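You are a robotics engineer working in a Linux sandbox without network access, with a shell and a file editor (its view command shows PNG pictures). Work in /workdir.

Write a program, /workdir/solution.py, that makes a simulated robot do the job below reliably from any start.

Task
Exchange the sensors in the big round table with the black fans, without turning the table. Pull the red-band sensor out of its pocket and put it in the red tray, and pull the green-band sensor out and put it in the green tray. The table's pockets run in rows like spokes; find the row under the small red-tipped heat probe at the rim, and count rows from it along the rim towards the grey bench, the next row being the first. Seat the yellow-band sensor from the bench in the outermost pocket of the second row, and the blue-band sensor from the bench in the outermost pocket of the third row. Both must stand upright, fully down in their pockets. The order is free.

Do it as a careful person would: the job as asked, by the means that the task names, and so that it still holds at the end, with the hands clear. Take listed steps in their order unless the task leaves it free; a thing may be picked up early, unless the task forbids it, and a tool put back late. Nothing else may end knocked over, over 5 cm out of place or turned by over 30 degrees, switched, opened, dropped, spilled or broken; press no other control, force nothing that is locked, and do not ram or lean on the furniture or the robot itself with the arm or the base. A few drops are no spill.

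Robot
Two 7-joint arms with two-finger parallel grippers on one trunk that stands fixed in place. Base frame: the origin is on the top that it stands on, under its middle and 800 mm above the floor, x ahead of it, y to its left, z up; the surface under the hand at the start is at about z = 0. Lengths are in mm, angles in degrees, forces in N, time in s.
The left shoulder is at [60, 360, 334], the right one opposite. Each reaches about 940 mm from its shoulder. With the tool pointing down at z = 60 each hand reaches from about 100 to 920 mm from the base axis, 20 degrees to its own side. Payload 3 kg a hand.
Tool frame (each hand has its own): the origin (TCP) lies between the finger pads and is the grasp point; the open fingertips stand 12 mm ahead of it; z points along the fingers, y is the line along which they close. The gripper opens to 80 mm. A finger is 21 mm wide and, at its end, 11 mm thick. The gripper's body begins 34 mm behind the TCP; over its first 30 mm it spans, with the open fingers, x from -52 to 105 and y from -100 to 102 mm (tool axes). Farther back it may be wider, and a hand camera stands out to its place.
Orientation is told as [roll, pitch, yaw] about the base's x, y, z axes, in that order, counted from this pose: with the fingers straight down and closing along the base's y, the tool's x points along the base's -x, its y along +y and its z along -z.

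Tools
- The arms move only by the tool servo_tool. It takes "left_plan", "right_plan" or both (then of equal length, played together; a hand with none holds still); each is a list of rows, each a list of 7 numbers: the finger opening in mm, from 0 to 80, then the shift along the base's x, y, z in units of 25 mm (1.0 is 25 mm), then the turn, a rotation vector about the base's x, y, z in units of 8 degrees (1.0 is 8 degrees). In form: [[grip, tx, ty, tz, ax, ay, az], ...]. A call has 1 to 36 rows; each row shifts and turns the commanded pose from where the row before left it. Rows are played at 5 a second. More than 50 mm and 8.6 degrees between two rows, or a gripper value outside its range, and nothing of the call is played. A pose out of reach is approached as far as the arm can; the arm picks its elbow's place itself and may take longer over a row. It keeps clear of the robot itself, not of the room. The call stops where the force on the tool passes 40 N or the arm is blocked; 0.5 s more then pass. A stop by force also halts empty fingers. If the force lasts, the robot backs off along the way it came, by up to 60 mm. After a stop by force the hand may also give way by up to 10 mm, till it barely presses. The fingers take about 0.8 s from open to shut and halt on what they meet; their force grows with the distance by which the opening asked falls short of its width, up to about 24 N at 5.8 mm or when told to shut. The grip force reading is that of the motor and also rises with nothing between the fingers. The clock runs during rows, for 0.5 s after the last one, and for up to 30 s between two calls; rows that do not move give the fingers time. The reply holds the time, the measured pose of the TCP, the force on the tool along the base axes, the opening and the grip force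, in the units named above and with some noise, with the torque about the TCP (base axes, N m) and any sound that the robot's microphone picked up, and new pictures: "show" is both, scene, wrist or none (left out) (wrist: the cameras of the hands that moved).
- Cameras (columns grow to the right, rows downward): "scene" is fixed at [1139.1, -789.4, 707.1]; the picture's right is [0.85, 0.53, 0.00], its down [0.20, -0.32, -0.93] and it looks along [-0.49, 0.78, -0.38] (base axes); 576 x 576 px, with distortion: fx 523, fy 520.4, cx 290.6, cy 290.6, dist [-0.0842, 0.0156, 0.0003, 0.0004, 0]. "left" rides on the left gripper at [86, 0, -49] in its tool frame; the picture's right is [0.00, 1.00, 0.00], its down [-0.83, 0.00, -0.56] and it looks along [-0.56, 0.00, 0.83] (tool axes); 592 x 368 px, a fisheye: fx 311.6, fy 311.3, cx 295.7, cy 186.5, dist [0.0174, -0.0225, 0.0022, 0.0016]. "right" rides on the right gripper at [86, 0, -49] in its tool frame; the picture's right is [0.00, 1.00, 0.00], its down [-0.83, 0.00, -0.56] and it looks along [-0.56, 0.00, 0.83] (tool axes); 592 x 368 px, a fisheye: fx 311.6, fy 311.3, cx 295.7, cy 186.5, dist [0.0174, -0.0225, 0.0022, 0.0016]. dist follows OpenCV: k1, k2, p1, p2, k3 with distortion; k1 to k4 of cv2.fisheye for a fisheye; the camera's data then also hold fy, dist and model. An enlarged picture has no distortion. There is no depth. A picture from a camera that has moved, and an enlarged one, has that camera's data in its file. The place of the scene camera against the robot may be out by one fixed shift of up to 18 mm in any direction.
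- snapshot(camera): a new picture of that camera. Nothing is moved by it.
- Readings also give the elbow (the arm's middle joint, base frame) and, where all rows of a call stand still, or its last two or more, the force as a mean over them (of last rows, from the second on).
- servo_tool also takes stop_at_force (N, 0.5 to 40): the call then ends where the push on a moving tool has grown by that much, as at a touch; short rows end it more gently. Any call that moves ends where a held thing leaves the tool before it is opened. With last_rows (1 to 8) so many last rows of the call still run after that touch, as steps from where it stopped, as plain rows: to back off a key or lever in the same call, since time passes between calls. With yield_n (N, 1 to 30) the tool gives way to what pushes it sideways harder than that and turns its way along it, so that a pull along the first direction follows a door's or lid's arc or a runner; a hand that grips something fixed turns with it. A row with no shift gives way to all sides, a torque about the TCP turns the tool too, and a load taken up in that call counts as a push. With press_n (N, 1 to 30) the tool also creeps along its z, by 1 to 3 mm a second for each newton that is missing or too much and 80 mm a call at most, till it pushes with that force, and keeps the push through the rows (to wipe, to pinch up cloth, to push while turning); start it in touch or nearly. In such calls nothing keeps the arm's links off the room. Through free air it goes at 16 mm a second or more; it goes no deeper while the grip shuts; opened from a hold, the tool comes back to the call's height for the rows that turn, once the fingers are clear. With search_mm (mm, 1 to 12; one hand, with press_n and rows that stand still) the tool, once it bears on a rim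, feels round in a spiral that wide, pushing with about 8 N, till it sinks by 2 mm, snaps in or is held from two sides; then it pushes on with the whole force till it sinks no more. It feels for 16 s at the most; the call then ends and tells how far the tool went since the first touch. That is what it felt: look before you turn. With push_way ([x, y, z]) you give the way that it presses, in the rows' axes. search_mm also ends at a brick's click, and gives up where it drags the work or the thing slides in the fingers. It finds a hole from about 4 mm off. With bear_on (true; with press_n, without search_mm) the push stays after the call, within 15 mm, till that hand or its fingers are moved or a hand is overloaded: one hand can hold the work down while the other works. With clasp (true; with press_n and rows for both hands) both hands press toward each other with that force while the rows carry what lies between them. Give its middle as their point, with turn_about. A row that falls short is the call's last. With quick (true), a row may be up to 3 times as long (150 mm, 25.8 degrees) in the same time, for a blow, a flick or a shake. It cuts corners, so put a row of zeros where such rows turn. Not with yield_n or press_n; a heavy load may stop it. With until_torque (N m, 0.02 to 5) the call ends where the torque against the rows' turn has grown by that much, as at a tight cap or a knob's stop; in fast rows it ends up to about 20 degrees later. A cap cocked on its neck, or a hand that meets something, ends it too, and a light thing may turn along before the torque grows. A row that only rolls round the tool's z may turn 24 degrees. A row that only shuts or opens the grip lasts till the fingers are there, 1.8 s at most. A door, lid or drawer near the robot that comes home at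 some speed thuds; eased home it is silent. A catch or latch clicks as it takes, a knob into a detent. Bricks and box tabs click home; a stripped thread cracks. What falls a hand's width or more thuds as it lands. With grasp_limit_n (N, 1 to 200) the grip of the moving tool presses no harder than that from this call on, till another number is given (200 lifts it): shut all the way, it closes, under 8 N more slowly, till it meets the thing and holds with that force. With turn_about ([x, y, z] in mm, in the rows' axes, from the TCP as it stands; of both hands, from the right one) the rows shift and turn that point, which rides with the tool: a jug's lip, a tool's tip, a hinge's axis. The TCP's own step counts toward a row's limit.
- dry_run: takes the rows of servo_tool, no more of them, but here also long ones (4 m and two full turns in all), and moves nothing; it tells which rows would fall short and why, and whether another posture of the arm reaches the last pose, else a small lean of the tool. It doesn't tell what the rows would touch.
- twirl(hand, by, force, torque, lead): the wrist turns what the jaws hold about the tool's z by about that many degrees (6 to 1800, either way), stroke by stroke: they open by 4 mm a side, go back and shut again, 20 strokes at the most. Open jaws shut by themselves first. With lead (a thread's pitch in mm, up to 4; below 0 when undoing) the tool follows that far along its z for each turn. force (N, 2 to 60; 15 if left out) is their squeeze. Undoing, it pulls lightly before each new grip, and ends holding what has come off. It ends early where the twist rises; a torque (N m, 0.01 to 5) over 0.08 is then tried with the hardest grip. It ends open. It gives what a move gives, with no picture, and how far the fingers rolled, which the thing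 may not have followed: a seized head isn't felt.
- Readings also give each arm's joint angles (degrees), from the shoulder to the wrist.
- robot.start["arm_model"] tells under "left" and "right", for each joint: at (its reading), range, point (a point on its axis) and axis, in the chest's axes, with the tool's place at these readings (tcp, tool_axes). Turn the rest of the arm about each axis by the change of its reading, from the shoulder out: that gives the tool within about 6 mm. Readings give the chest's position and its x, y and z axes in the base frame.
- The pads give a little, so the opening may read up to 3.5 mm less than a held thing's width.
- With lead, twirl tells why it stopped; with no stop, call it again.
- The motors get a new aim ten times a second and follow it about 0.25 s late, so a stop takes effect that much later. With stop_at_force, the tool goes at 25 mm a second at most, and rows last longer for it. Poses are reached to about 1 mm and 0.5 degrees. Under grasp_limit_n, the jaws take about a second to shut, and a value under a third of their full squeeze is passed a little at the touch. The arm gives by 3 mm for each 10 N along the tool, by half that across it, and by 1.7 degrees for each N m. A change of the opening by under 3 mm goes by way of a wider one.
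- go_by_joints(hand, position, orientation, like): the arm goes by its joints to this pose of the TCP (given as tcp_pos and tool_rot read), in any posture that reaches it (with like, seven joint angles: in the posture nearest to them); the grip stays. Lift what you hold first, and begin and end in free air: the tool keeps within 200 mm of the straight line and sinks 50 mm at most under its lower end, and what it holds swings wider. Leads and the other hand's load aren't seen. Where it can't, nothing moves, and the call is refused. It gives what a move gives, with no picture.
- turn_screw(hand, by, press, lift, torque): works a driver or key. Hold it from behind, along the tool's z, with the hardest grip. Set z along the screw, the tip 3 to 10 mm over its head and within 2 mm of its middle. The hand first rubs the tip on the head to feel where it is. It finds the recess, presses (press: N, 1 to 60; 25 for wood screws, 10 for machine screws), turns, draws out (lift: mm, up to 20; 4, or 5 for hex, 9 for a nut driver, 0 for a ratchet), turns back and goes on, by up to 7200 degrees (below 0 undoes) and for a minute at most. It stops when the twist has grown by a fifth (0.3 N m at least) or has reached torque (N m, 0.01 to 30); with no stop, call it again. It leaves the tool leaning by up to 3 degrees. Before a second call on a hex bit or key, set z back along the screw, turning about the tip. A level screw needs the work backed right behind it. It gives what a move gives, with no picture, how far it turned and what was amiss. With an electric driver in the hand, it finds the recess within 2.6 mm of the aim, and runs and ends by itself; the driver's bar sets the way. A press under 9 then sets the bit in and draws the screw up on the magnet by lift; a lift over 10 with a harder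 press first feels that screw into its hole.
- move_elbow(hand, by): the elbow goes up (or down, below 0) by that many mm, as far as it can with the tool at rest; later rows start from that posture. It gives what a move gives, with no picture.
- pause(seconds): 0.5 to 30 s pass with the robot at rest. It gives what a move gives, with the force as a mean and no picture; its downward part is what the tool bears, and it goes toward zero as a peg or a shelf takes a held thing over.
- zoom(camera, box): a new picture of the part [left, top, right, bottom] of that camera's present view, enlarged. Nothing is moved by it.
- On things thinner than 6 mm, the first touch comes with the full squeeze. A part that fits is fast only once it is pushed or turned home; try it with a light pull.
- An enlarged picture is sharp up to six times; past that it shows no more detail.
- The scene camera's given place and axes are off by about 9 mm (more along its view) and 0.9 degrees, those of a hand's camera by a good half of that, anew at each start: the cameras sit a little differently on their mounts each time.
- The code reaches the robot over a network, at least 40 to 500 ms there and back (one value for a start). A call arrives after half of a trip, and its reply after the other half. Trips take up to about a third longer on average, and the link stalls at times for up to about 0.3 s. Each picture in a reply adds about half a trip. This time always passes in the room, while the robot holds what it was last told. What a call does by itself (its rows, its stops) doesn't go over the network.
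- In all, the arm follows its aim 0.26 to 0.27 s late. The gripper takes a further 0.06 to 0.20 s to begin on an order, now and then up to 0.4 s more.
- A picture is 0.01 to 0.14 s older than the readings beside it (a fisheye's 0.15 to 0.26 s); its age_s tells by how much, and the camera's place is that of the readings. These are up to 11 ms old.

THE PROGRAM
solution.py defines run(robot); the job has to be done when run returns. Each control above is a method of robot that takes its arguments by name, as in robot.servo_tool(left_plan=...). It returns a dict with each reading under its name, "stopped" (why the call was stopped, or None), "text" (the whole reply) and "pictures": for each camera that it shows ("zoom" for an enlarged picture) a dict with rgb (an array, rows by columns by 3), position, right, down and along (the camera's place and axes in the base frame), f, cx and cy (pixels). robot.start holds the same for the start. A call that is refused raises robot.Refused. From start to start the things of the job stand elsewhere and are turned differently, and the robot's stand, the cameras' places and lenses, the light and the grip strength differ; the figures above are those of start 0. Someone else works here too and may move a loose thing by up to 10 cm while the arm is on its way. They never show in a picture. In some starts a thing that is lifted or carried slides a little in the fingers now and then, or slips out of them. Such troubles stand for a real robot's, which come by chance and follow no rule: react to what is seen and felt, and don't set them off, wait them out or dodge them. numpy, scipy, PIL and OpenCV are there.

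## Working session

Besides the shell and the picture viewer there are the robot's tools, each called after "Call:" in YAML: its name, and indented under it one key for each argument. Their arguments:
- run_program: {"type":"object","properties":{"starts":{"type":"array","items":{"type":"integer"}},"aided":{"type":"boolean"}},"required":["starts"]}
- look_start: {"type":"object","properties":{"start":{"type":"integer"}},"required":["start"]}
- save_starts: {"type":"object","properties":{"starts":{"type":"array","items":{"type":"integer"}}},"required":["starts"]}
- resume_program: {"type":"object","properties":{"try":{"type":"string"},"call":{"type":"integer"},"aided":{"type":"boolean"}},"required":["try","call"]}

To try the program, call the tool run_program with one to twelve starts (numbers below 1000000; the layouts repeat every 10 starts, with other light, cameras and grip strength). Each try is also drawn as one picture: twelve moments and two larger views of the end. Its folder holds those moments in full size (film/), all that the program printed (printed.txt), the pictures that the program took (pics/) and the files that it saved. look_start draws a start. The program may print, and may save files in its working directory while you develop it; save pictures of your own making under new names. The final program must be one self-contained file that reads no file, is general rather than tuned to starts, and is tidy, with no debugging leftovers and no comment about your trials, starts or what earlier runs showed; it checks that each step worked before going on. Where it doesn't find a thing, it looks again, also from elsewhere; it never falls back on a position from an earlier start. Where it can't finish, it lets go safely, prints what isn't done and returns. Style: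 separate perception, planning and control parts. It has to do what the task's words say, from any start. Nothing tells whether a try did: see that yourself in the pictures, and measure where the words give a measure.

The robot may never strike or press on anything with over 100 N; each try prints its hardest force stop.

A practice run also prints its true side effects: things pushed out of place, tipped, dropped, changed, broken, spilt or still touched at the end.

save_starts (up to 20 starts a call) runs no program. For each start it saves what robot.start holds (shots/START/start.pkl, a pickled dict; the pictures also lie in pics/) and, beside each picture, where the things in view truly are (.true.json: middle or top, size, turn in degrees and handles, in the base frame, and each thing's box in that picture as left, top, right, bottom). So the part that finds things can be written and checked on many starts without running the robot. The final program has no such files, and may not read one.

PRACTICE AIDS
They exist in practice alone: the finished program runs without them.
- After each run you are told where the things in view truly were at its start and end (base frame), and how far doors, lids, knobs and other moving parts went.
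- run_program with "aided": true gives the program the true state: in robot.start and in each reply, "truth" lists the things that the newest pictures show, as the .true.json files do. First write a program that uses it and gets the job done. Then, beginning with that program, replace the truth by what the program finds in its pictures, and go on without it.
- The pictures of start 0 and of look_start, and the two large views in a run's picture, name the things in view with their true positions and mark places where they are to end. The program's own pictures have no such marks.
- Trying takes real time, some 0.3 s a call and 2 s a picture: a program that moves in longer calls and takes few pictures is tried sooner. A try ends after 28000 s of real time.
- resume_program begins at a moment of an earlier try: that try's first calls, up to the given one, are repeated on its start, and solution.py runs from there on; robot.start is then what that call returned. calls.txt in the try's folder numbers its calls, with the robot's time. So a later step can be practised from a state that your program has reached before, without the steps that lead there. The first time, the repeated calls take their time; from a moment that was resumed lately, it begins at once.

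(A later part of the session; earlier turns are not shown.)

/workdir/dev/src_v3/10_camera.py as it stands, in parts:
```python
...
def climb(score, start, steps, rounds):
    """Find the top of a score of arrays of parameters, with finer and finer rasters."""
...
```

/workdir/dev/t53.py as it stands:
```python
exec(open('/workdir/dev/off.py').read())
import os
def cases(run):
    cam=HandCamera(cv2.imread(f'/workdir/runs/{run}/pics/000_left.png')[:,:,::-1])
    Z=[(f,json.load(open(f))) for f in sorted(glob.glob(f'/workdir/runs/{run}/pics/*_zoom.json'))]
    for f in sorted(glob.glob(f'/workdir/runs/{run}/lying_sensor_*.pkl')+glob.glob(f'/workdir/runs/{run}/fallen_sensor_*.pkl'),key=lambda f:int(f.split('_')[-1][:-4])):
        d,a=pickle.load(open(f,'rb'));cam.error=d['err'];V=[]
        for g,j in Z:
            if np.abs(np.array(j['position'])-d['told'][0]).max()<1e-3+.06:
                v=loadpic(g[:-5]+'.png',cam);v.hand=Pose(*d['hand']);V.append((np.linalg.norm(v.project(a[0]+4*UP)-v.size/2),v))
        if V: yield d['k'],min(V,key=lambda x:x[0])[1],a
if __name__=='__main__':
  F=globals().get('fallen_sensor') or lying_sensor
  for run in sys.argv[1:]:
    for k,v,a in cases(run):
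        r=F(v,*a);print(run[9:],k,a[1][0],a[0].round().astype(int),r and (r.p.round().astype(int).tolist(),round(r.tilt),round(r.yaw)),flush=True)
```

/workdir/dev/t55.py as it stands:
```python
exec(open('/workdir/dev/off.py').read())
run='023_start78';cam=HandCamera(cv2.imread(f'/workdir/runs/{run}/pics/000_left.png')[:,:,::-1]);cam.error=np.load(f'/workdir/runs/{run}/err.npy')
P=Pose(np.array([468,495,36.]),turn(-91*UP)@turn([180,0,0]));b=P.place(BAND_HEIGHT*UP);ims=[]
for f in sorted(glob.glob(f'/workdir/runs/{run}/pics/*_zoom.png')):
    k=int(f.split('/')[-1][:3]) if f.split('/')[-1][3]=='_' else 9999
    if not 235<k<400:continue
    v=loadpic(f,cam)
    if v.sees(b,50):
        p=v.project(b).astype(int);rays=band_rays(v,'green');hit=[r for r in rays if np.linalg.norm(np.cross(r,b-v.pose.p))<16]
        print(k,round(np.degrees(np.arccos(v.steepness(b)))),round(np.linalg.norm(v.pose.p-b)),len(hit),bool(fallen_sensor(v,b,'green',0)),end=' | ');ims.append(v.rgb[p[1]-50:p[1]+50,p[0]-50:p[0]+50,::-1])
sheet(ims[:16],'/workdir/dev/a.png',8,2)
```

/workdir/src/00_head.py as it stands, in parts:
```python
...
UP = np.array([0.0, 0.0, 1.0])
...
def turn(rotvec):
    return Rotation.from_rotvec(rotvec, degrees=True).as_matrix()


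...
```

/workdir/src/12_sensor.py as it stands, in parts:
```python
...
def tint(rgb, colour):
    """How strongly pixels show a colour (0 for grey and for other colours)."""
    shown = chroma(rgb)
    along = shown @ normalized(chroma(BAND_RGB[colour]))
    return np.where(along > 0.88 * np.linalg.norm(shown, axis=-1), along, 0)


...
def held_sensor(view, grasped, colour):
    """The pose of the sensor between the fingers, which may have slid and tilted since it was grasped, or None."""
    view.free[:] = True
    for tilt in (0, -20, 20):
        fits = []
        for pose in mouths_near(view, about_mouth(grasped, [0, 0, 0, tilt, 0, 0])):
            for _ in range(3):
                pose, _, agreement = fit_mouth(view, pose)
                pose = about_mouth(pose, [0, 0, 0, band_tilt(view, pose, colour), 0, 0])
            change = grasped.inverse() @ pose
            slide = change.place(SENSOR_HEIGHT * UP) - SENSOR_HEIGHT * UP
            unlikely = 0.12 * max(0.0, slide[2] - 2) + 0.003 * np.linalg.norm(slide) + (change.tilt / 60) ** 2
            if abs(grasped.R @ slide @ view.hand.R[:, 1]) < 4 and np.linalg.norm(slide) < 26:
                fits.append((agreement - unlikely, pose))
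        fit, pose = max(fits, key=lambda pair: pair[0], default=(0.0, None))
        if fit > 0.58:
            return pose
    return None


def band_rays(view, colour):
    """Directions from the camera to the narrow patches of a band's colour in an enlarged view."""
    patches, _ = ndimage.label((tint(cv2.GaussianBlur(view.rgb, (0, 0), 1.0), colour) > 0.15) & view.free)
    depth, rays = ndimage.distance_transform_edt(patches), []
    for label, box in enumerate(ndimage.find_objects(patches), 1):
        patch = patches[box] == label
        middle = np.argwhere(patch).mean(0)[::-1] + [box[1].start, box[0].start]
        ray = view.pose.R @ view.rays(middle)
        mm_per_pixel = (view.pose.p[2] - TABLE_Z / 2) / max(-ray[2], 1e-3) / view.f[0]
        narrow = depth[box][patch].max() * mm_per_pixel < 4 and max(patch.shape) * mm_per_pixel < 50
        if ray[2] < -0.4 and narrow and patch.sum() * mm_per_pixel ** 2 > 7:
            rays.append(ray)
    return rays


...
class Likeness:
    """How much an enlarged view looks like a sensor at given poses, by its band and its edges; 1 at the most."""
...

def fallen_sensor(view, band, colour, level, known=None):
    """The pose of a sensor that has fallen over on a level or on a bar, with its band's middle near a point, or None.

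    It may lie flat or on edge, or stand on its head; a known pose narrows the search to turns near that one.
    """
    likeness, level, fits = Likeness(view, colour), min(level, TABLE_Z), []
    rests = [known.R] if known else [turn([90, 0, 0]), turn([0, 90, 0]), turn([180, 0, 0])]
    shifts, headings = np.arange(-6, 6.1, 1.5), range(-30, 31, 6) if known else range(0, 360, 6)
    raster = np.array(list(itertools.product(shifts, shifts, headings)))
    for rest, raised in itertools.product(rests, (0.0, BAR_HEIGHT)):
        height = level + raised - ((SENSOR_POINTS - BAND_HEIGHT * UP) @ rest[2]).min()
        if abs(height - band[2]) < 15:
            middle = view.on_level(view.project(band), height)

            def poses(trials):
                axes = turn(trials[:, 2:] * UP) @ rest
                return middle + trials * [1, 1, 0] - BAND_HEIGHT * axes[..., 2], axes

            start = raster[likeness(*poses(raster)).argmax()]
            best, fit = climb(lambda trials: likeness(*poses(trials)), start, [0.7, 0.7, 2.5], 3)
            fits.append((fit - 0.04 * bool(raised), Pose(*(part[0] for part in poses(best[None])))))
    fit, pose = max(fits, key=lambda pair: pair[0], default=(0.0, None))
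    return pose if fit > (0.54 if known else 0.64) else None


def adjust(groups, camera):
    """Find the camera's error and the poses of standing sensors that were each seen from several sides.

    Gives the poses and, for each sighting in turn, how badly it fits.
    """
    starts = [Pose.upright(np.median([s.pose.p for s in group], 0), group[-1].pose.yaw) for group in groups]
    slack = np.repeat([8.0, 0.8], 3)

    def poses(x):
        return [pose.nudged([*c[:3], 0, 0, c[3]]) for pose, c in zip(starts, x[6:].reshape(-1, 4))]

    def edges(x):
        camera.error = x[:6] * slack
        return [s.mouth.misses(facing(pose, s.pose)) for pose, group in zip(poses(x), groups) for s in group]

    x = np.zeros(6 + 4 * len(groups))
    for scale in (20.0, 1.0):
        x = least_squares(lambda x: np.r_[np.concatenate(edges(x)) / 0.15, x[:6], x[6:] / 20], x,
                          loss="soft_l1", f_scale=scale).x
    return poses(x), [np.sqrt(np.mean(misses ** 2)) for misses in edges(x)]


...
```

```bash
cd /workdir; grep -E "FLIP|close|release|!|REFUSED|found|let go|confirm .* False" runs/025_start78/log.txt | sed 's/stopped in row.*as much as//' | cut -c1-150
```

```text
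#70 t161 close green True w26.8 h20 l40 load [-15.7  -0.   22.8] q[ -20.   37.    0.  103.  -72.    0. -108.]
#76 t179 release [461.3 489.7  12.7] y135.2 t55.0
  #100 found green [451.6 480.8   5.5] y133.9 t90.0
#111 t218 close green True w26.6 h43 l50 load [-17.9  -0.   -4. ] q[ -13.   24.    0.  149. -146.   44.   -5.]
  REFUSED 114 it found no way there; nothing moved {'position': array([501.7, 490.2,  91.2]), 'like': array([ -14.2,   26.2,    0.6,  119.2,   -8.4,  
#119 t239 release [462.2 490.   38.2] y90.1 t174.1
FLIPPED green [462.2 490.   38.2]
#135 t267 close red True w25.9 h31 l55 load [-20.1  -0.   18.1] q[  6.  57.  -1.  68. -78.  29. -79.]
#142 t286 release [506.8 163.9  10.1] y-64.8 t54.9
 ! 379 find_sensor the sensor was not found
 ! 379 take the sensor was not found
#391 t504 close blue True w26.9 h53 l40 load [-15.7  -0.   22.8] q[ 10.  29.  -2. 132. -94.  34. -31.]
#406 t539 release [804.4 440.7 124.5] y118.1 t0.1
#424 t577 close yellow True w27.0 h-173 l40 load [-15.7  -0.   22.8] q[ -6.  40.   0. 107.   1.  73.   1.]
#441 t613 release [851.3 367.2 127.2] y-51.3 t0.3
 ! 673 find_sensor the sensor was not found
 ! 673 take the sensor was not found
 ! 905 find_sensor the sensor was not found
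 ! 905 take the sensor was not found
```

```bash
cd /workdir; grep fallen_sensor runs/025_start78/log.txt | awk '{gsub(/[][]/," "); if ($3>440 && $3<590 && $4>460 && $4<520) print}' | tail -4 | cut -c1-90; sed -i "s/023_start78/025_start78/; s/468,495,36/463,491,36/; s/235<k<400/190<k<300/; s/if v.sees(b,50):/if v.sees(b,50) and v.steepness(b)<0.88:/" dev/t55.py; OMP_NUM_THREADS=1 python3 dev/t55.py
```

```text
    #100 fallen_sensor  470.5 497.8   1.3   451.6 480.8   5.5  y133.9 t90.0
    #106 fallen_sensor  470.7 499.1   5.5   454.1 479.1   5.5  y137.6 t90.0
    #109 fallen_sensor  471.9 498.6   5.5   451.8 481.4   5.5  y132.6 t90.0
    #778 fallen_sensor  463.6 488.8  -0.4  None
240 46 239 0 False | 241 46 239 0 False | 252 46 238 0 False | 262 45 237 0 False | 263 45 237 0 False | 271 45 236 0 False | 272 45 236 0 False | 282 45 237 1 False | 283 45 237 1 False | 292 45 237 0 False | 293 45 237 0 False | 
```

View /workdir/dev/a.png

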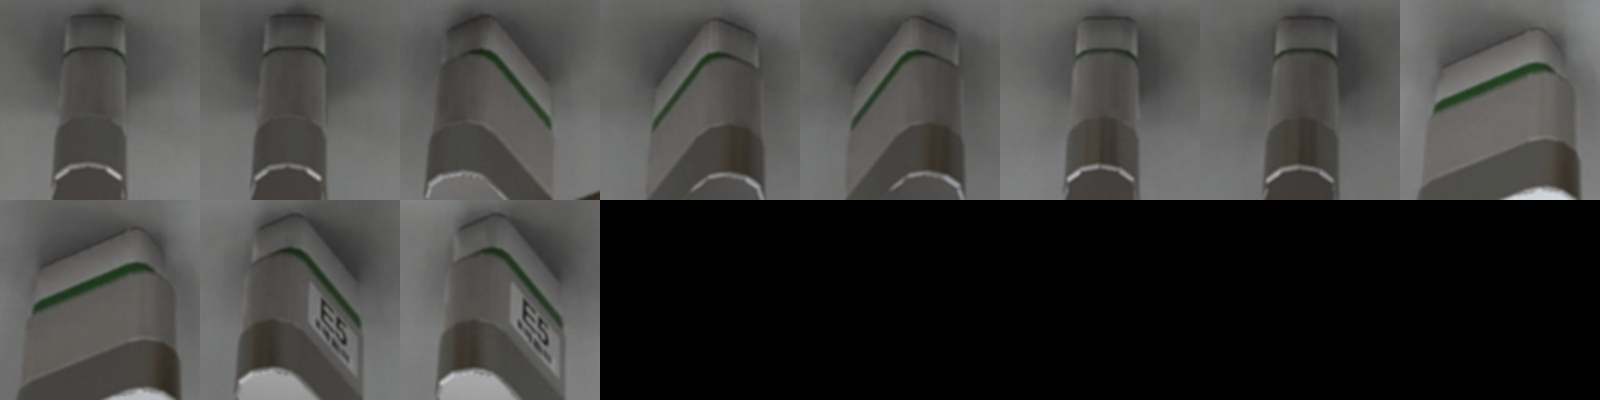

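```bash
cd /workdir; sed -i 's/patch.sum() \* mm_per_pixel \*\* 2 > 7/patch.sum() * mm_per_pixel ** 2 > 4/' src/12_sensor.py; python3 - <<'EOF'
s=open('dev/t55.py').read()
s=s.replace("bool(fallen_sensor(v,b,'green',0))","round(climb(lambda t:L(P.p+t*[1,1,0],turn(t[:,2:]*UP)@P.R),[0,0,0],[1,1,2],3)[1],2),round(tint(cv2.GaussianBlur(v.rgb,(0,0),1.),'green')[p[1]-40:p[1]+40,p[0]-40:p[0]+40].max(),2),len(rays)").replace("        print(k,","        L=Likeness(v,'green');print(k,")
open('dev/t55.py','w').write(s)
EOF
OMP_NUM_THREADS=1 python3 dev/t55.py
```

```text
240 46 239 0 0.45 0.09 0 | 241 46 239 0 0.43 0.05 0 | 252 46 238 0 0.51 0.25 0 | 262 45 237 0 0.47 0.22 0 | 263 45 237 0 0.47 0.22 0 | 271 45 236 0 0.46 0.06 0 | 272 45 236 0 0.46 0.06 0 | 282 45 237 1 0.58 0.36 1 | 283 45 237 1 0.62 0.35 1 | 292 45 237 0 0.49 0.23 0 | 293 45 237 1 0.52 0.24 1 | 
```

```bash
cd /workdir; cat > dev/t56.py <<'EOF'
exec(open('/workdir/dev/t53.py').read().split("if __name__")[0])
src=open('/workdir/src/12_sensor.py').read();src=src[src.index('def fallen_sensor'):src.index('def adjust')].replace("    fit, pose = max(fits","    return fits\n    fit, pose = max(fits");exec(src)
out=[]
for run in sys.argv[1:]:
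    for k,v,a in cases(run):
        fits=fallen_sensor(v,*a);u=max([f for f,p in fits if p.tilt>135],default=0);l=max([f for f,p in fits if p.tilt<135],default=0)
        out.append((round(u,2),round(l,2),run[9:],k,a[1][0],a[0].round().astype(int).tolist()))
for o in sorted(out,reverse=True)[:16]:print(*o)
print('lying, rejected',[o[1] for o in sorted(out,key=lambda o:-o[1]) if o[1]<.64][:12],len(out))
EOF
export OMP_NUM_THREADS=1; (timeout 560 python3 dev/t56.py 020_start75 020_start76 > /tmp/a.txt & timeout 560 python3 dev/t56.py 025_start78 023_start78 > /tmp/b.txt; wait); paste /tmp/a.txt /tmp/b.txt
```

```text
0.7 0.56 75 745 r [352, 210, 3]	0.76 0.56 78 488 y [565, 493, 10]
0.69 0.56 75 531 r [352, 210, 3]	0.72 0.53 78 485 y [566, 493, 10]
0.65 0.48 75 779 r [357, 208, -1]	0.66 0.43 78 481 y [561, 490, 5]
0.65 0.47 75 561 r [357, 208, -1]	0.52 0.53 78 427 y [692, 543, 130]
0.64 0.47 75 169 r [357, 210, 0]	0.49 0.48 78 425 y [675, 541, 143]
0.62 0.51 75 132 r [353, 211, 1]	0.48 0.86 78 532 y [532, 388, 6]
0.59 0.52 75 226 r [615, -265, 20]	0.44 0.88 78 163 y [568, 507, 1]
0.56 0.49 76 858 r [616, -257, 28]	0.44 0.79 78 535 y [532, 387, 6]
0.56 0.44 75 831 r [614, -254, 30]	0.4 0.48 78 428 y [663, 572, 146]
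0.55 0.48 76 658 r [616, -259, 26]	0.4 0.46 78 778 g [464, 489, 0]
0.55 0.45 75 614 r [614, -255, 29]	0.39 0.9 78 528 y [532, 386, 1]
0.53 0.55 75 581 r [616, -269, 19]	0.39 0.47 78 426 y [676, 576, 121]
0.52 0.57 76 223 r [599, -264, 22]	0.38 0.88 78 100 g [472, 500, 1]
0.51 0.57 76 657 r [599, -261, 25]	0.38 0.88 78 100 g [470, 498, 1]
0.51 0.57 76 656 r [584, -251, 33]	0.33 0.86 78 109 g [474, 501, 6]
0.49 0.56 75 830 r [598, -258, 27]	0.32 0.93 78 170 y [569, 509, 6]
lying, rejected [0.58, 0.58, 0.57, 0.57, 0.57, 0.57, 0.56, 0.56, 0.56, 0.56, 0.55, 0.53] 75	lying, rejected [0.56, 0.53, 0.53, 0.48, 0.48, 0.47, 0.46, 0.46, 0.43, 0.32, 0.31, 0.3] 37
```

```bash
cd /workdir; python3 -c "import pyflakes" 2>&1; python3 -c "import pycodestyle" 2>&1; cat > dev/lint.py <<'EOF'
import ast,re,glob,collections
s=''.join(open(f).read() for f in sorted(glob.glob('/workdir/src/*.py')));L=s.split('\n');t=ast.parse(s)
for i,l in enumerate(L,1):
    if len(l)>120 or l!=l.rstrip():print('long',i,len(l),l[:60])
for n in t.body:
    if isinstance(n,(ast.FunctionDef,ast.ClassDef)):
        i=min([n.lineno]+[d.lineno for d in n.decorator_list])-2;k=0
        while L[i]=='':i-=1;k+=1
        if k!=2 and not L[i].startswith('# ==='):print('blank',n.name,k)
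for i,l in enumerate(L):
    if l.startswith('# ===') and not(L[i-1]==L[i-2]=='' and L[i-3]):print('section',i,l)
w=collections.Counter(re.findall(r'[A-Za-z_]\w*',s))
for n in ast.walk(t):
    nm=n.name if isinstance(n,(ast.FunctionDef,ast.ClassDef,ast.alias)) else n.id if isinstance(n,ast.Name) else n.attr if isinstance(n,ast.Attribute) and isinstance(n.ctx,ast.Store) else n.arg if isinstance(n,ast.arg) else None
    if nm and w[nm]==1 and not(isinstance(n,ast.Name) and isinstance(n.ctx,ast.Load)) and not nm.startswith('__'):print('unused',nm)
print('no doc:',[n.name for n in ast.walk(t) if isinstance(n,(ast.FunctionDef,ast.ClassDef)) and not ast.get_docstring(n) and n.end_lineno-n.lineno>5 and n.name!='__init__'])
print(len(L))
EOF
python3 dev/lint.py
```

```text
Traceback (most recent call last):
  File "<string>", line 1, in <module>
    import pyflakes
ModuleNotFoundError: No module named 'pyflakes'
Traceback (most recent call last):
  File "<string>", line 1, in <module>
    import pycodestyle
ModuleNotFoundError: No module named 'pycodestyle'
long 856 122         self.tool = chest @ Pose(np.array(model["tcp"]), Rot
long 1028 125                 rod_distance(points, table.at(probe, BAR_END
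blank climb 3
blank rounded_box_distance 1
blank palm_points 3
section 841 # =============================================================== planning
unused run
unused numpy
no doc: ['Pose', 'Table', 'Grasp', 'run', 'project', '_table_distances', 'work', 'put_in_tray', '_lay_in', 'seat']
1897
```

```bash
cd /workdir && ls && ls src dev && wc -l src/*.py && python3 dev/lint.py; cat dev/mk.sh
```

```text
__pycache__
dev
pics
runs
shots
solution.py
src
start0
dev:
a.png
asseat.py
b.png
c1.pkl
c2.pkl
cam.py
col.py
d003.npy
drop.py
drop2.py
e1.py
e10.py
e11.py
e12.py
e13.py
e14.py
e15.py
e16.py
e2.py
e3.py
e4.py
e5.py
e6.py
e7.py
e8.py
e9.py
ed.py
flip.py
h3.npy
h6.npy
h8.npy
h9.npy
kin.py
lib0.py
lint.py
log.py
mk.sh
near.py
off.py
pic.py
reach.py
sheet.py
show.py
src_v1
src_v2
src_v3
stop.py
t1.py
t10.py
t11.py
t12.py
t13.py
t14.py
t15.py
t16.py
t17.py
t18.py
t19.py
t2.py
t20.py
t21.py
t22.py
t23.py
t24.py
t25.py
t3.py
t30.py
t31.py
t32.py
t33.py
t34.py
t35.py
t36.py
t37.py
t38.py
t4.py
t40.py
t41.py
t42.py
t43.py
t44.py
t45.py
t46.py
t47.py
t48.py
t49.py
t5.py
t50.py
t51.py
t52.py
t53.py
t54.py
t55.py
t56.py
t6.py
t7.py
t8.py
t9.py
tab.py

src:
00_head.py
10_camera.py
12_sensor.py
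14_table.py
16_bench.py
20_arm.py
22_plan.py
30_control.py
40_job.py
  175 src/00_head.py
  134 src/10_camera.py
  329 src/12_sensor.py
  122 src/14_table.py
   80 src/16_bench.py
   87 src/20_arm.py
  347 src/22_plan.py
  215 src/30_control.py
  407 src/40_job.py
 1896 total
long 856 122         self.tool = chest @ Pose(np.array(model["tcp"]), Rot
long 1028 125                 rod_distance(points, table.at(probe, BAR_END
blank climb 3
blank rounded_box_distance 1
blank palm_points 3
section 841 # =============================================================== planning
unused run
unused numpy
no doc: ['Pose', 'Table', 'Grasp', 'run', 'project', '_table_distances', 'work', 'put_in_tray', '_lay_in', 'seat']
1897
#!/bin/sh
cd /workdir; cat src/*.py dev/log.py "$@" > solution.py; python -m py_compile solution.py && wc -l solution.py
```

```bash
cd /workdir && cat src/00_head.py src/10_camera.py
```

```text
"""Exchange the sensors in the round table.

The left arm does the work with its own camera; the right arm is parked.
Parts: geometry, perception, planning, control, and the job itself.
Lengths are in mm, angles in degrees, all in the robot's base frame.
"""
import contextlib
import copy
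import functools
import itertools
from dataclasses import dataclass

import cv2
import numpy as np
from scipy import ndimage, signal
from scipy.optimize import least_squares
from scipy.spatial.transform import Rotation

# The job: the sensors that go to the tray of their colour, and the row from the probe for each new one.
TRAY_OF = ("red", "green")
ROW_OF = {"yellow": 2, "blue": 3}

# A sensor. Its frame: origin under its foot, x along its wide side, z up.
SENSOR_HALF = np.array([14.0, 5.5])
SENSOR_HEIGHT = 36.0
MOUTH_HALF = (8.97, 3.27)       # opening of the white connector on top
SHELL_HALF = (10.5, 4.8)        # outside of that connector
MOUTH_DEPTH = 6.0
BAND_HEIGHT = 26.4
# Its parts from the bottom up: lower and upper end, half sizes, and how square the outline is.
FOOT, BODY = (0.0, 9.7, SENSOR_HALF, 3.2), (9.7, 25.0, (13.4, 5.2), 3.6)
BAND, SHELL = (25.2, 27.6, (11.0, 5.1), 6.0), (27.6, SENSOR_HEIGHT, SHELL_HALF, 10.0)

# The round table.
TABLE_Z, TABLE_RADIUS = 120.0, 531.5
BAR_HEIGHT, BAR_HALF_WIDTH, BAR_END = 12.0, 18.6, 518.0
ROW_PITCH, OUTER_POCKET, POCKET_PITCH = 10.0, 500.0, 22.2
POCKET_HALF = (16.6, 8.15)      # at the top of the chamfer
POCKET_DEPTH = 8.0
SEAT_Z = TABLE_Z + BAR_HEIGHT - POCKET_DEPTH
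SCREW_PLACE, SCREW_RADIUS = 512.8, 3.15
PROBE_RADIUS, PROBE_HEIGHT, PROBE_TOP = 551.0, 31.5, 78.0
FAN_RADIUS, FAN_HEIGHTS = 479.0, (52.0, 109.0)

# A tray.
TRAY_HALF, TRAY_HEIGHT, TRAY_FLOOR = np.array([55.0, 40.0]), 30.0, 2.5

UP = np.array([0.0, 0.0, 1.0])
TOOL_DOWN = np.diag([-1.0, 1.0, -1.0])


class Trouble(Exception):
    """A step has not worked."""


class DeadEnd(Trouble):
    """A step can't work as things stand."""


# =============================================================== geometry

def unit(angle):
    """Level direction(s) at an angle from the x axis."""
    a = np.radians(angle)
    return np.stack([np.cos(a), np.sin(a), np.zeros_like(a)], -1)


def bearing(vector):
    return np.degrees(np.arctan2(vector[..., 1], vector[..., 0]))


def wrap(angle, period=360.0):
    return (angle + period / 2) % period - period / 2


def normalized(vectors):
    return vectors / (np.linalg.norm(vectors, axis=-1, keepdims=True) + 1e-12)


def turn(rotvec):
    return Rotation.from_rotvec(rotvec, degrees=True).as_matrix()


def rotvec_of(matrix):
    return Rotation.from_matrix(matrix).as_rotvec(degrees=True)


def tool_axes(heading, lean=0.0, spin=0.0):
    """Fingers leaning towards a heading; spin 180 puts the camera on top."""
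    return turn(heading * UP) @ turn([0, -lean, 0]) @ TOOL_DOWN @ turn(spin * UP)


@dataclass
class Pose:
    p: np.ndarray
    R: np.ndarray

    @staticmethod
    def upright(point, yaw):
        return Pose(np.array(point, float), turn(yaw * UP))

    def __matmul__(self, other):
        return Pose(self.place(other.p), self.R @ other.R)

    def place(self, points):
        return np.asarray(points, float) @ self.R.T + self.p

    def inverse(self):
        return Pose(-self.R.T @ self.p, self.R.T)

    def shifted(self, shift):
        return Pose(self.p + shift, self.R)

    def nudged(self, change):
        """Shifted and turned in its own axes by six numbers."""
        return self @ Pose(np.asarray(change[:3], float), turn(change[3:6]))

    def gap_to(self, other):
        return other.p - self.p, rotvec_of(other.R @ self.R.T)

    def near(self, other, distance, angle, period=360.0):
        shift, twist = self.gap_to(other)
        return np.linalg.norm(shift) < distance and abs(wrap(np.linalg.norm(twist), period)) < angle

    @property
    def yaw(self):
        return float(bearing(self.R[:, 0]))

    @property
    def tilt(self):
        return float(np.degrees(np.arccos(np.clip(self.R[2, 2], -1, 1))))


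def tool_lean(tool):
    return 180 - tool.tilt


def both_ways(pose):
    """A sensor looks the same when turned half round."""
    return pose, pose.nudged([0, 0, 0, 0, 0, 180])


def facing(pose, other):
    """That of a sensor's two equal poses which is turned like another."""
    return max(both_ways(pose), key=lambda way: way.R[:, 0] @ other.R[:, 0])


def apart(points, origin, spacing):
    """Those of some points that keep a spacing, the nearest to an origin first."""
    kept = []
    for point in sorted(points, key=lambda point: np.linalg.norm(point - origin)):
        if all(np.linalg.norm(point - other) > spacing for other in kept):
            kept.append(point)
    return kept


def box_points(low, high, spacing=7.0):
    """Points on the surface of a box."""
    axes = [np.linspace(a, b, int(np.ceil((b - a) / spacing)) + 1) for a, b in zip(low, high)]
    points = np.stack(np.meshgrid(*axes), -1).reshape(-1, 3)
    return points[(np.isclose(points, low) | np.isclose(points, high)).any(1)]


SENSOR_POINTS = box_points([*-SENSOR_HALF, 0], [*SENSOR_HALF, SENSOR_HEIGHT])


@functools.lru_cache
def finger_points(opening):
    """Outline of both fingers in the tool frame."""
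    y = opening / 2
    one = np.vstack([box_points([-10, y, -6], [10, y + 14, 12], 5),
                     box_points([-11, y + 5, -20], [11, y + 22, -6]),
                     box_points([-11, y + 5, -34], [11, y + 27, -20])])
    return np.vstack([one, one * [1, -1, 1]])


# ============================================================= perception

def chroma(rgb):
    """Colours without their brightness."""
    logs = np.log(np.asarray(rgb, np.float32) + 12)
    return logs - logs.mean(-1, keepdims=True)


class HandCamera:
    """How the camera really sits, against where its pictures say that it is, and its colour cast."""

    def __init__(self, rgb):
        self.error = np.zeros(6)
        lit = chroma(rgb[(rgb.min(2) > 70) & (rgb.max(2) < 245)])
        cast = np.zeros(3)
        for spread in (0.2, 0.12, 0.06):
            cast = np.median(np.vstack([cast, lit[np.linalg.norm(lit - cast, axis=1) < spread]]), 0)
        self.gains = np.exp(-1.1 * cast)


class View:
    """One picture of the hand camera, wide or enlarged."""

    def __init__(self, picture, camera, hand, opening):
        self.rgb = np.ascontiguousarray(np.minimum(picture["rgb"] * camera.gains + 0.5, 255), np.uint8)
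        self.grey = cv2.GaussianBlur(self.rgb.astype(np.float32).mean(2), (0, 0), 0.7)
        self.size = np.array(self.rgb.shape[1::-1])
        self.camera, self.hand = camera, hand
        axes = np.array([picture["right"], picture["down"], picture["along"]], float).T
        self.told = Pose(np.array(picture["position"], float), Rotation.from_matrix(axes).as_matrix())
        self.f = np.array([picture["f"], picture.get("fy", picture["f"])])
        self.centre = np.array([picture["cx"], picture["cy"]])
        self.fisheye = np.array(picture["dist"]) if picture.get("model") == "fisheye" else None
        self.free = self._not_hidden(opening)

    def _not_hidden(self, opening):
        """Mask of what the fingers do not cover."""
        hidden = np.zeros(self.grey.shape, np.uint8)
        for finger in np.split(finger_points(opening), 2):
            outline = cv2.convexHull(np.clip(self.project(self.hand.place(finger)), -2e4, 2e4).astype(np.int32))
            cv2.fillConvexPoly(hidden, outline, 1)
        if self.fisheye is not None:
            hidden = cv2.dilate(hidden, np.ones((19, 19), np.uint8))
        return hidden == 0

    @property
    def pose(self):
        return self.told.nudged(self.camera.error)

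    def seen_from(self, frame):
        """This view with its camera's place told in another frame."""
        other = copy.copy(self)
        other.told = frame.inverse() @ self.told
        return other

    def _bend(self, angle):
        return 1 + np.polyval(np.r_[self.fisheye[::-1], 0], angle ** 2)

    def project(self, points):
        local = self.pose.inverse().place(points)
        if self.fisheye is None:
            scale = 1 / np.maximum(local[..., 2], 1e-3)
        else:
            off = np.hypot(local[..., 0], local[..., 1]) + 1e-9
            angle = np.minimum(np.arctan2(off, local[..., 2]), 1.4)
            scale = angle * self._bend(angle) / off
        return local[..., :2] * scale[..., None] * self.f + self.centre

    def rays(self, pixels):
        """Directions of pixels in the camera's own axes."""
        flat = (np.asarray(pixels, float) - self.centre) / self.f
        if self.fisheye is not None:
            angle = bent = np.linalg.norm(flat, axis=-1, keepdims=True) + 1e-9
            for _ in range(6):
                angle = bent / self._bend(angle)
            flat = flat * np.tan(angle) / bent
        return normalized(np.concatenate([flat, np.ones_like(flat[..., :1])], -1))

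    def on_level(self, pixels, z):
        pose = self.pose
        rays = self.rays(pixels) @ pose.R.T
        return pose.p + rays * ((z - pose.p[2]) / rays[..., 2:])

    def steepness(self, points):
        """1 for points straight below the camera, 0 for points level with it."""
        return normalized(self.pose.p - points)[..., 2]

    def sees(self, points, margin=2):
        return self._usable(self.project(points), margin)

    def _usable(self, pixels, margin=2):
        inside = ((pixels >= margin) & (pixels <= self.size - 1 - margin)).all(-1)
        at = np.clip(pixels, 0, self.size - 1).astype(int)
        return inside & self.free[at[..., 1], at[..., 0]]

    def sample(self, image, points):
        """Values of an image of this view at points in space, and which of them are seen."""
        pixels = self.project(points)
        flat = pixels.reshape(-1, 2).T[::-1]
        layers = [ndimage.map_coordinates(layer, flat, output=np.float32, order=1, mode="nearest")
                  for layer in np.moveaxis(np.atleast_3d(image), 2, 0)]
        return np.stack(layers, -1).reshape(pixels.shape[:-1] + image.shape[2:]), self._usable(pixels)


class Grid:
    """A level raster for looking at things from straight above: rows along y, columns along x."""

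    def __init__(self, low, high, step):
        self.low, self.step = np.array(low[:2], float), step
        self.xy = np.stack(np.meshgrid(np.arange(low[0], high[0], step), np.arange(low[1], high[1], step)), -1)

    @staticmethod
    def around(point, half, step):
        return Grid(np.asarray(point[:2]) - half, np.asarray(point[:2]) + half + step / 2, step)

    def at(self, z):
        return np.dstack([self.xy, np.full(self.xy.shape[:2], float(z))])

    def cells(self, points):
        """Row and column coordinates of points."""
        return ((points[..., :2] - self.low) / self.step).T[::-1]



def climb(score, start, steps, rounds):
    """Find the top of a score of arrays of parameters, with finer and finer rasters."""
    best, steps = np.array(start, float), np.array(steps, float)
    raster = np.array(list(itertools.product(range(-2, 3), repeat=len(best))))
    for _ in range(rounds):
        trials = best + raster * steps
        scores = score(trials)
        best, steps = trials[scores.argmax()], steps / 2
    return best, float(scores.max())
```

```bash
cd /workdir && cat src/12_sensor.py
```

```text
def rounded_box_distance(xy, half, radius):
    """Signed distance from the outline of a rounded rectangle."""
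    d = np.abs(xy) - np.asarray(half) + radius
    return np.linalg.norm(np.maximum(d, 0), axis=-1) + np.minimum(d.max(-1), 0) - radius


def peaks(score, least, spacing, count):
    """The best local maxima of a raster, as (row, column)."""
    rows, columns = np.nonzero((score == ndimage.maximum_filter(score, spacing)) & (score > least))
    order = np.argsort(-score[rows, columns])[:count]
    return list(zip(rows[order], columns[order]))


def spot_connectors(view, grid, foot_z, least, count, yaws=range(0, 180, 10)):
    """Where a sensor may stand on a level: a white ring round a dark opening. Gives (score, pose)."""
    points = grid.at(foot_z + SENSOR_HEIGHT)
    image, seen = view.sample(view.rgb.min(2).astype(np.float32), points)
    if seen.sum() < 400:
        return []
    x, y, width, height = cv2.boundingRect(seen.astype(np.uint8))
    crop = np.s_[y:y + height, x:x + width]
    points, seen, image = points[crop], seen[crop], np.log(image[crop] + 10)
    image = cv2.GaussianBlur(image, (0, 0), 0.3 / grid.step)

    def shifted(layer, shift):
        move = np.c_[np.eye(2), -shift[:2] / grid.step]
        return cv2.warpAffine(layer, move, (width, height), borderMode=cv2.BORDER_REPLICATE)

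    best, best_yaw = np.full(image.shape, -9.0, np.float32), np.zeros(image.shape)
    for yaw in yaws:
        inner, outer, walls = [], [], []
        for along, across, length, wall in ((yaw, yaw + 90, 7.0, 4.05), (yaw + 90, yaw, 2.0, 9.75)):
            strip = sum(shifted(image, t * unit(along)) for t in np.linspace(-length, length, 5)) / 5
            for side in (unit(across), -unit(across)):
                walls.append(shifted(strip, wall * side))
                inner.append(walls[-1] - shifted(strip, (wall - 2.7) * side))
                outer.append(walls[-1] - shifted(strip, (wall + 2.5) * side))
        uneven = np.max(walls, 0) - np.min(walls, 0)
        score = np.minimum(np.min(inner, 0), 0.6) + np.minimum(np.mean(outer, 0), 0.2) - 0.5 * uneven
        best_yaw[score > best] = yaw
        best = np.maximum(best, score)
    spacing = int(24 / grid.step)
    best[~ndimage.minimum_filter(seen, spacing // 2)] = -9
    return [(float(best[at]), Pose.upright(points[at] - SENSOR_HEIGHT * UP, best_yaw[at]))
            for at in peaks(best, least, spacing, count)]


class Mouth:
    """The edges of the white rim on top of a sensor, as traced in one view."""

    def __init__(self, view, pose, reach):
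        eye = pose.inverse().place(view.pose.p) - SENSOR_HEIGHT * UP
        points, normals = [], []
        for axis, length, count in ((0, 1.8, 6), (1, 7.0, 10)):
            for outward in np.eye(3)[axis], -np.eye(3)[axis]:
                # A white wall that shows beside an edge blurs it, unless the wall shows broadly.
                edges = []
                if not 0.05 < MOUTH_DEPTH * (MOUTH_HALF[axis] - eye @ outward) / eye[2] < 1.4:
                    edges.append((MOUTH_HALF[axis] * outward + SENSOR_HEIGHT * UP, outward))
                if eye @ outward < SHELL_HALF[axis] + 0.02 * eye[2]:
                    edges.append((SHELL_HALF[axis] * outward + SENSOR_HEIGHT * UP, -outward))
                for middle, to_white in edges:
                    points += list(middle + np.outer(np.linspace(-length, length, count), np.cross(outward, UP)))
                    normals += [to_white] * count
        points, normals = np.array(points), np.array(normals)
        along = np.cross(normals, UP)
        step = 0.05
        offsets = np.arange(-reach, reach + step / 2, step)
        probes = (points[:, None, None] + offsets[:, None, None] * normals[:, None, None]
                  + np.linspace(-0.5, 0.5, 5)[:, None] * along[:, None, None])
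        grey, seen = view.sample(view.grey, pose.place(probes))
        rise = ndimage.gaussian_filter1d(grey.mean(2), 3.5, axis=1, order=1, mode="nearest")
        at = rise.argmax(1)
        good = seen.all((1, 2)) & (at > 0) & (at < len(offsets) - 1) & (rise.max(1) > 0.4)
        rows, at = np.nonzero(good)[0], at[good]
        before, top, after = rise[rows, at - 1], rise[rows, at], rise[rows, at + 1]
        found = offsets[at] + step * 0.5 * (before - after) / (before - 2 * top + after - 1e-9)
        edge = points[good] + found[:, None] * normals[good]
        self.view, self.points, self.count = view, points[good], len(points)
        self.pixels = view.project(pose.place(edge))
        tangent = view.project(pose.place(edge + 0.1 * along[good])) - self.pixels
        mm_per_pixel = np.linalg.norm(pose.place(SENSOR_HEIGHT * UP) - view.pose.p) / view.f[0]
        self.across = normalized(tangent[:, ::-1] * [-1, 1]) * mm_per_pixel

    def misses(self, pose):
        """How far, in mm across the line of sight, the edges lie from those of a pose."""
        return ((self.view.project(pose.place(self.points)) - self.pixels) * self.across).sum(1)

    def agreement(self, pose, tolerance=0.3):
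        return (np.abs(self.misses(pose)) < tolerance).sum() / self.count


def about_mouth(pose, change):
    """A sensor's pose, shifted and turned about its mouth."""
    top = Pose(SENSOR_HEIGHT * UP, np.eye(3))
    return (pose @ top).nudged(change) @ top.inverse()


def fit_mouth(view, pose):
    """Refine a sensor's place and yaw; also gives the traced mouth and the share of it that fits."""
    change, mouth = np.zeros(4), None

    def moved(c):
        return about_mouth(pose, [6 * c[0], 6 * c[1], 8 * c[2], 0, 0, 10 * c[3]])

    for reach in (1.1, 0.8, 0.7):
        mouth = Mouth(view, moved(change), reach)
        if len(mouth.points) < 12:
            return pose, mouth, 0.0
        change = least_squares(lambda c: np.r_[mouth.misses(moved(c)) / 0.06, c], change, loss="soft_l1").x
    return moved(change), mouth, mouth.agreement(moved(change))


BAND_RGB = {"red": (170, 35, 45), "green": (35, 115, 50), "yellow": (205, 160, 35), "blue": (40, 105, 175)}


def tint(rgb, colour):
    """How strongly pixels show a colour (0 for grey and for other colours)."""
    shown = chroma(rgb)
    along = shown @ normalized(chroma(BAND_RGB[colour]))
    return np.where(along > 0.88 * np.linalg.norm(shown, axis=-1), along, 0)


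def outline(part):
    """Points round a part of a sensor, at height 0, and the directions that they face."""
    half, power = np.r_[part[2], 1.0], part[3]
    outward = unit(np.arange(0, 360, 9.0)) * half
    points = outward / (np.abs(outward / half) ** power).sum(1, keepdims=True) ** (1 / power)
    return points, normalized(np.sign(points) * np.abs(points / half) ** (power - 1) / half)


def band_colour(view, pose):
    """The colour of the band of a sensor at a pose; None if it has none or the connector hides it."""
    ring, normals = outline(BAND)
    shown = normals @ normalized(pose.inverse().place(view.pose.p) - BAND_HEIGHT * UP) > 0.1
    if shown.sum() < 5:
        return None
    heights = BAND_HEIGHT + np.linspace(-2.5, 2.5, 11)
    rgb, _ = view.sample(view.rgb, pose.place(ring[shown, None] + heights[:, None] * UP))
    white, _ = view.sample(view.rgb, pose.place(ring * [0.88, 0.8, 1] + SENSOR_HEIGHT * UP))
    white = np.median(white, 0)
    strength = {colour: np.percentile(tint(rgb * white.mean() / white, colour).max(1), 60) for colour in BAND_RGB}
    colour = max(strength, key=strength.get)
    return colour if strength[colour] > 0.2 else None


@dataclass
class Sighting:
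    colour: str
    pose: Pose
    mouth: Mouth


def standing_sensor(view, guess, half=16.0):
    """The sensor that stands near a guessed place in an enlarged view, or None."""
    for _, pose in spot_connectors(view, Grid.around(guess, half + 12, 0.35), guess[2], 0.2, 2, range(0, 180, 5)):
        pose, mouth, agreement = fit_mouth(view, pose)
        if agreement > 0.7:
            return Sighting(band_colour(view, pose), pose, mouth)
    return None


def band_tilt(view, pose, colour):
    """The turn about its mouth's long axis that puts a sensor's band where the view shows it."""
    eye = pose.inverse().place(view.pose.p) - SENSOR_HEIGHT * UP
    head_on = -np.degrees(np.arctan2(eye[1], eye[2]))
    aside = np.arange(-55, 55.1, 0.25)
    line = np.linspace([-6, 4.9, BAND_HEIGHT], [6, 4.9, BAND_HEIGHT], 9) - SENSOR_HEIGHT * UP
    points = np.array([line * [1, np.copysign(1, angle), 1] @ turn([head_on + angle, 0, 0]).T for angle in aside])
    strength = np.median(tint(view.sample(view.rgb, pose.place(points + SENSOR_HEIGHT * UP))[0], colour), 1)
    ridge = strength - ndimage.grey_opening(strength, 80)
    if ridge.max() < 0.15:
        return head_on      # only from there does the connector hide the band
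    top = np.argmax(ridge * np.exp(-((head_on + aside) / 30) ** 2))
    runs, _ = ndimage.label(ridge > ridge[top] / 2)
    return head_on + np.average(aside, weights=ridge * (runs == runs[top]))


def mouths_near(view, pose):
    """Guesses for a sensor that may have sunk from a pose, the likeliest first."""
    local, grid = view.seen_from(pose), Grid.around(np.zeros(2), 24, 0.35)
    spots = [spot for z in range(0, -21, -4) for spot in spot_connectors(local, grid, z, 0.12, 1, (-6, 0, 6))]
    return [pose @ spot for _, spot in sorted(spots, key=lambda spot: -spot[0])]


def held_sensor(view, grasped, colour):
    """The pose of the sensor between the fingers, which may have slid and tilted since it was grasped, or None."""
    view.free[:] = True
    for tilt in (0, -20, 20):
        fits = []
        for pose in mouths_near(view, about_mouth(grasped, [0, 0, 0, tilt, 0, 0])):
            for _ in range(3):
                pose, _, agreement = fit_mouth(view, pose)
                pose = about_mouth(pose, [0, 0, 0, band_tilt(view, pose, colour), 0, 0])
            change = grasped.inverse() @ pose
            slide = change.place(SENSOR_HEIGHT * UP) - SENSOR_HEIGHT * UP
            unlikely = 0.12 * max(0.0, slide[2] - 2) + 0.003 * np.linalg.norm(slide) + (change.tilt / 60) ** 2
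            if abs(grasped.R @ slide @ view.hand.R[:, 1]) < 4 and np.linalg.norm(slide) < 26:
                fits.append((agreement - unlikely, pose))
        fit, pose = max(fits, key=lambda pair: pair[0], default=(0.0, None))
        if fit > 0.58:
            return pose
    return None


def band_rays(view, colour):
    """Directions from the camera to the narrow patches of a band's colour in an enlarged view."""
    patches, _ = ndimage.label((tint(cv2.GaussianBlur(view.rgb, (0, 0), 1.0), colour) > 0.15) & view.free)
    depth, rays = ndimage.distance_transform_edt(patches), []
    for label, box in enumerate(ndimage.find_objects(patches), 1):
        patch = patches[box] == label
        middle = np.argwhere(patch).mean(0)[::-1] + [box[1].start, box[0].start]
        ray = view.pose.R @ view.rays(middle)
        mm_per_pixel = (view.pose.p[2] - TABLE_Z / 2) / max(-ray[2], 1e-3) / view.f[0]
        narrow = depth[box][patch].max() * mm_per_pixel < 4 and max(patch.shape) * mm_per_pixel < 50
        if ray[2] < -0.4 and narrow and patch.sum() * mm_per_pixel ** 2 > 4:
            rays.append(ray)
    return rays


def crossings(eye, rays, other_eye, other_rays):
    """The points at which rays from two eyes meet."""
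    gap, found = other_eye - eye, []
    for ray, other_ray in itertools.product(rays, other_rays):
        normal = np.cross(ray, other_ray)
        if np.linalg.norm(normal) > 0.2 and abs(gap @ normalized(normal)) < 4:
            found.append(eye + ray * (np.cross(gap, other_ray) @ normal) / (normal @ normal))
    return found


class Likeness:
    """How much an enlarged view looks like a sensor at given poses, by its band and its edges; 1 at the most."""

    def __init__(self, view, colour):
        self.view = view
        self.brightness = np.log(view.grey + 10) / 0.15
        self.strength = tint(cv2.GaussianBlur(view.rgb, (0, 0), 1.5), colour) / 0.3

    def __call__(self, places, axes):
        """For the origins and axes of many poses."""
        def sample(image, points):
            return self.view.sample(image, places[:, None] + points @ axes.transpose(0, 2, 1))[0]

        def step(points, across):
            return np.tanh(np.abs(sample(self.brightness, points + across) - sample(self.brightness, points - across)))

        def mean_round(part, values):
            ring, normals = outline(part)
            weights = np.maximum(sight @ normals.T - 0.15, 0) * np.linalg.norm(np.gradient(ring, axis=0), axis=1)
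            return (values(ring) * weights).sum(1) / (weights.sum(1) + 1.0)

        def flanks(part, heights):
            ring = outline(part)[0]
            points = ring[(aside @ ring.T).argmax(-1)]
            return np.concatenate([points + z * UP for z in heights], 1), np.tile(aside, (1, len(heights), 1))

        def band(ring):
            on, below, above = (sample(self.strength, ring + (BAND_HEIGHT + z) * UP) for z in (0, -3.2, 3.2))
            return np.tanh(on - np.maximum(below, above))

        sight = normalized(np.einsum("nij,ni->nj", axes, self.view.pose.p - places) - SENSOR_HEIGHT / 2 * UP)
        aside = normalized(np.cross(sight, UP))[:, None] * [[1], [-1]]
        ends, out = flanks(BAND, [BAND_HEIGHT])
        band_ends = np.tanh(sample(self.strength, ends - 1.2 * out) - sample(self.strength, ends + 1.2 * out)).mean(1)
        seams = [mean_round(part, lambda ring: step(ring + z * UP, 0.8 * UP))
                 for part, z in ((FOOT, FOOT[0]), (FOOT, FOOT[1]), (SHELL, SHELL[1]))]
        sides = [step(points, 0.8 * out).mean(1) for points, out in
                 (flanks(part, np.linspace(part[0] + 1.5, part[1] - 1.5, 4)) for part in (FOOT, BODY, SHELL))]
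        return 0.3 * mean_round(BAND, band) + 0.1 * band_ends + 0.3 * np.mean(seams, 0) + 0.3 * np.mean(sides, 0)


def fallen_sensor(view, band, colour, level, known=None):
    """The pose of a sensor that has fallen over on a level or on a bar, with its band's middle near a point, or None.

    It may lie flat or on edge, or stand on its head; a known pose narrows the search to turns near that one.
    """
    likeness, level, fits = Likeness(view, colour), min(level, TABLE_Z), []
    rests = [known.R] if known else [turn([90, 0, 0]), turn([0, 90, 0]), turn([180, 0, 0])]
    shifts, headings = np.arange(-6, 6.1, 1.5), range(-30, 31, 6) if known else range(0, 360, 6)
    raster = np.array(list(itertools.product(shifts, shifts, headings)))
    for rest, raised in itertools.product(rests, (0.0, BAR_HEIGHT)):
        height = level + raised - ((SENSOR_POINTS - BAND_HEIGHT * UP) @ rest[2]).min()
        if abs(height - band[2]) < 15:
            middle = view.on_level(view.project(band), height)

            def poses(trials):
                axes = turn(trials[:, 2:] * UP) @ rest
                return middle + trials * [1, 1, 0] - BAND_HEIGHT * axes[..., 2], axes

            start = raster[likeness(*poses(raster)).argmax()]
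            best, fit = climb(lambda trials: likeness(*poses(trials)), start, [0.7, 0.7, 2.5], 3)
            fits.append((fit - 0.04 * bool(raised), Pose(*(part[0] for part in poses(best[None])))))
    fit, pose = max(fits, key=lambda pair: pair[0], default=(0.0, None))
    return pose if fit > (0.54 if known else 0.64) else None


def adjust(groups, camera):
    """Find the camera's error and the poses of standing sensors that were each seen from several sides.

    Gives the poses and, for each sighting in turn, how badly it fits.
    """
    starts = [Pose.upright(np.median([s.pose.p for s in group], 0), group[-1].pose.yaw) for group in groups]
    slack = np.repeat([8.0, 0.8], 3)

    def poses(x):
        return [pose.nudged([*c[:3], 0, 0, c[3]]) for pose, c in zip(starts, x[6:].reshape(-1, 4))]

    def edges(x):
        camera.error = x[:6] * slack
        return [s.mouth.misses(facing(pose, s.pose)) for pose, group in zip(poses(x), groups) for s in group]

    x = np.zeros(6 + 4 * len(groups))
    for scale in (20.0, 1.0):
        x = least_squares(lambda x: np.r_[np.concatenate(edges(x)) / 0.15, x[:6], x[6:] / 20], x,
                          loss="soft_l1", f_scale=scale).x
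    return poses(x), [np.sqrt(np.mean(misses ** 2)) for misses in edges(x)]


def calibrate(sightings, camera):
    """Set the camera right by the sightings that agree with each other; gives the sensors' poses by colour."""
    sightings = sorted(sightings, key=lambda sighting: sighting.colour)
    while sightings:
        groups = [list(group) for _, group in itertools.groupby(sightings, lambda sighting: sighting.colour)]
        poses, misfits = adjust(groups, camera)
        if max(misfits) < 1.0:
            return {group[0].colour: pose for group, pose in zip(groups, poses)}
        del sightings[int(np.argmax(misfits))]
    return {}
```

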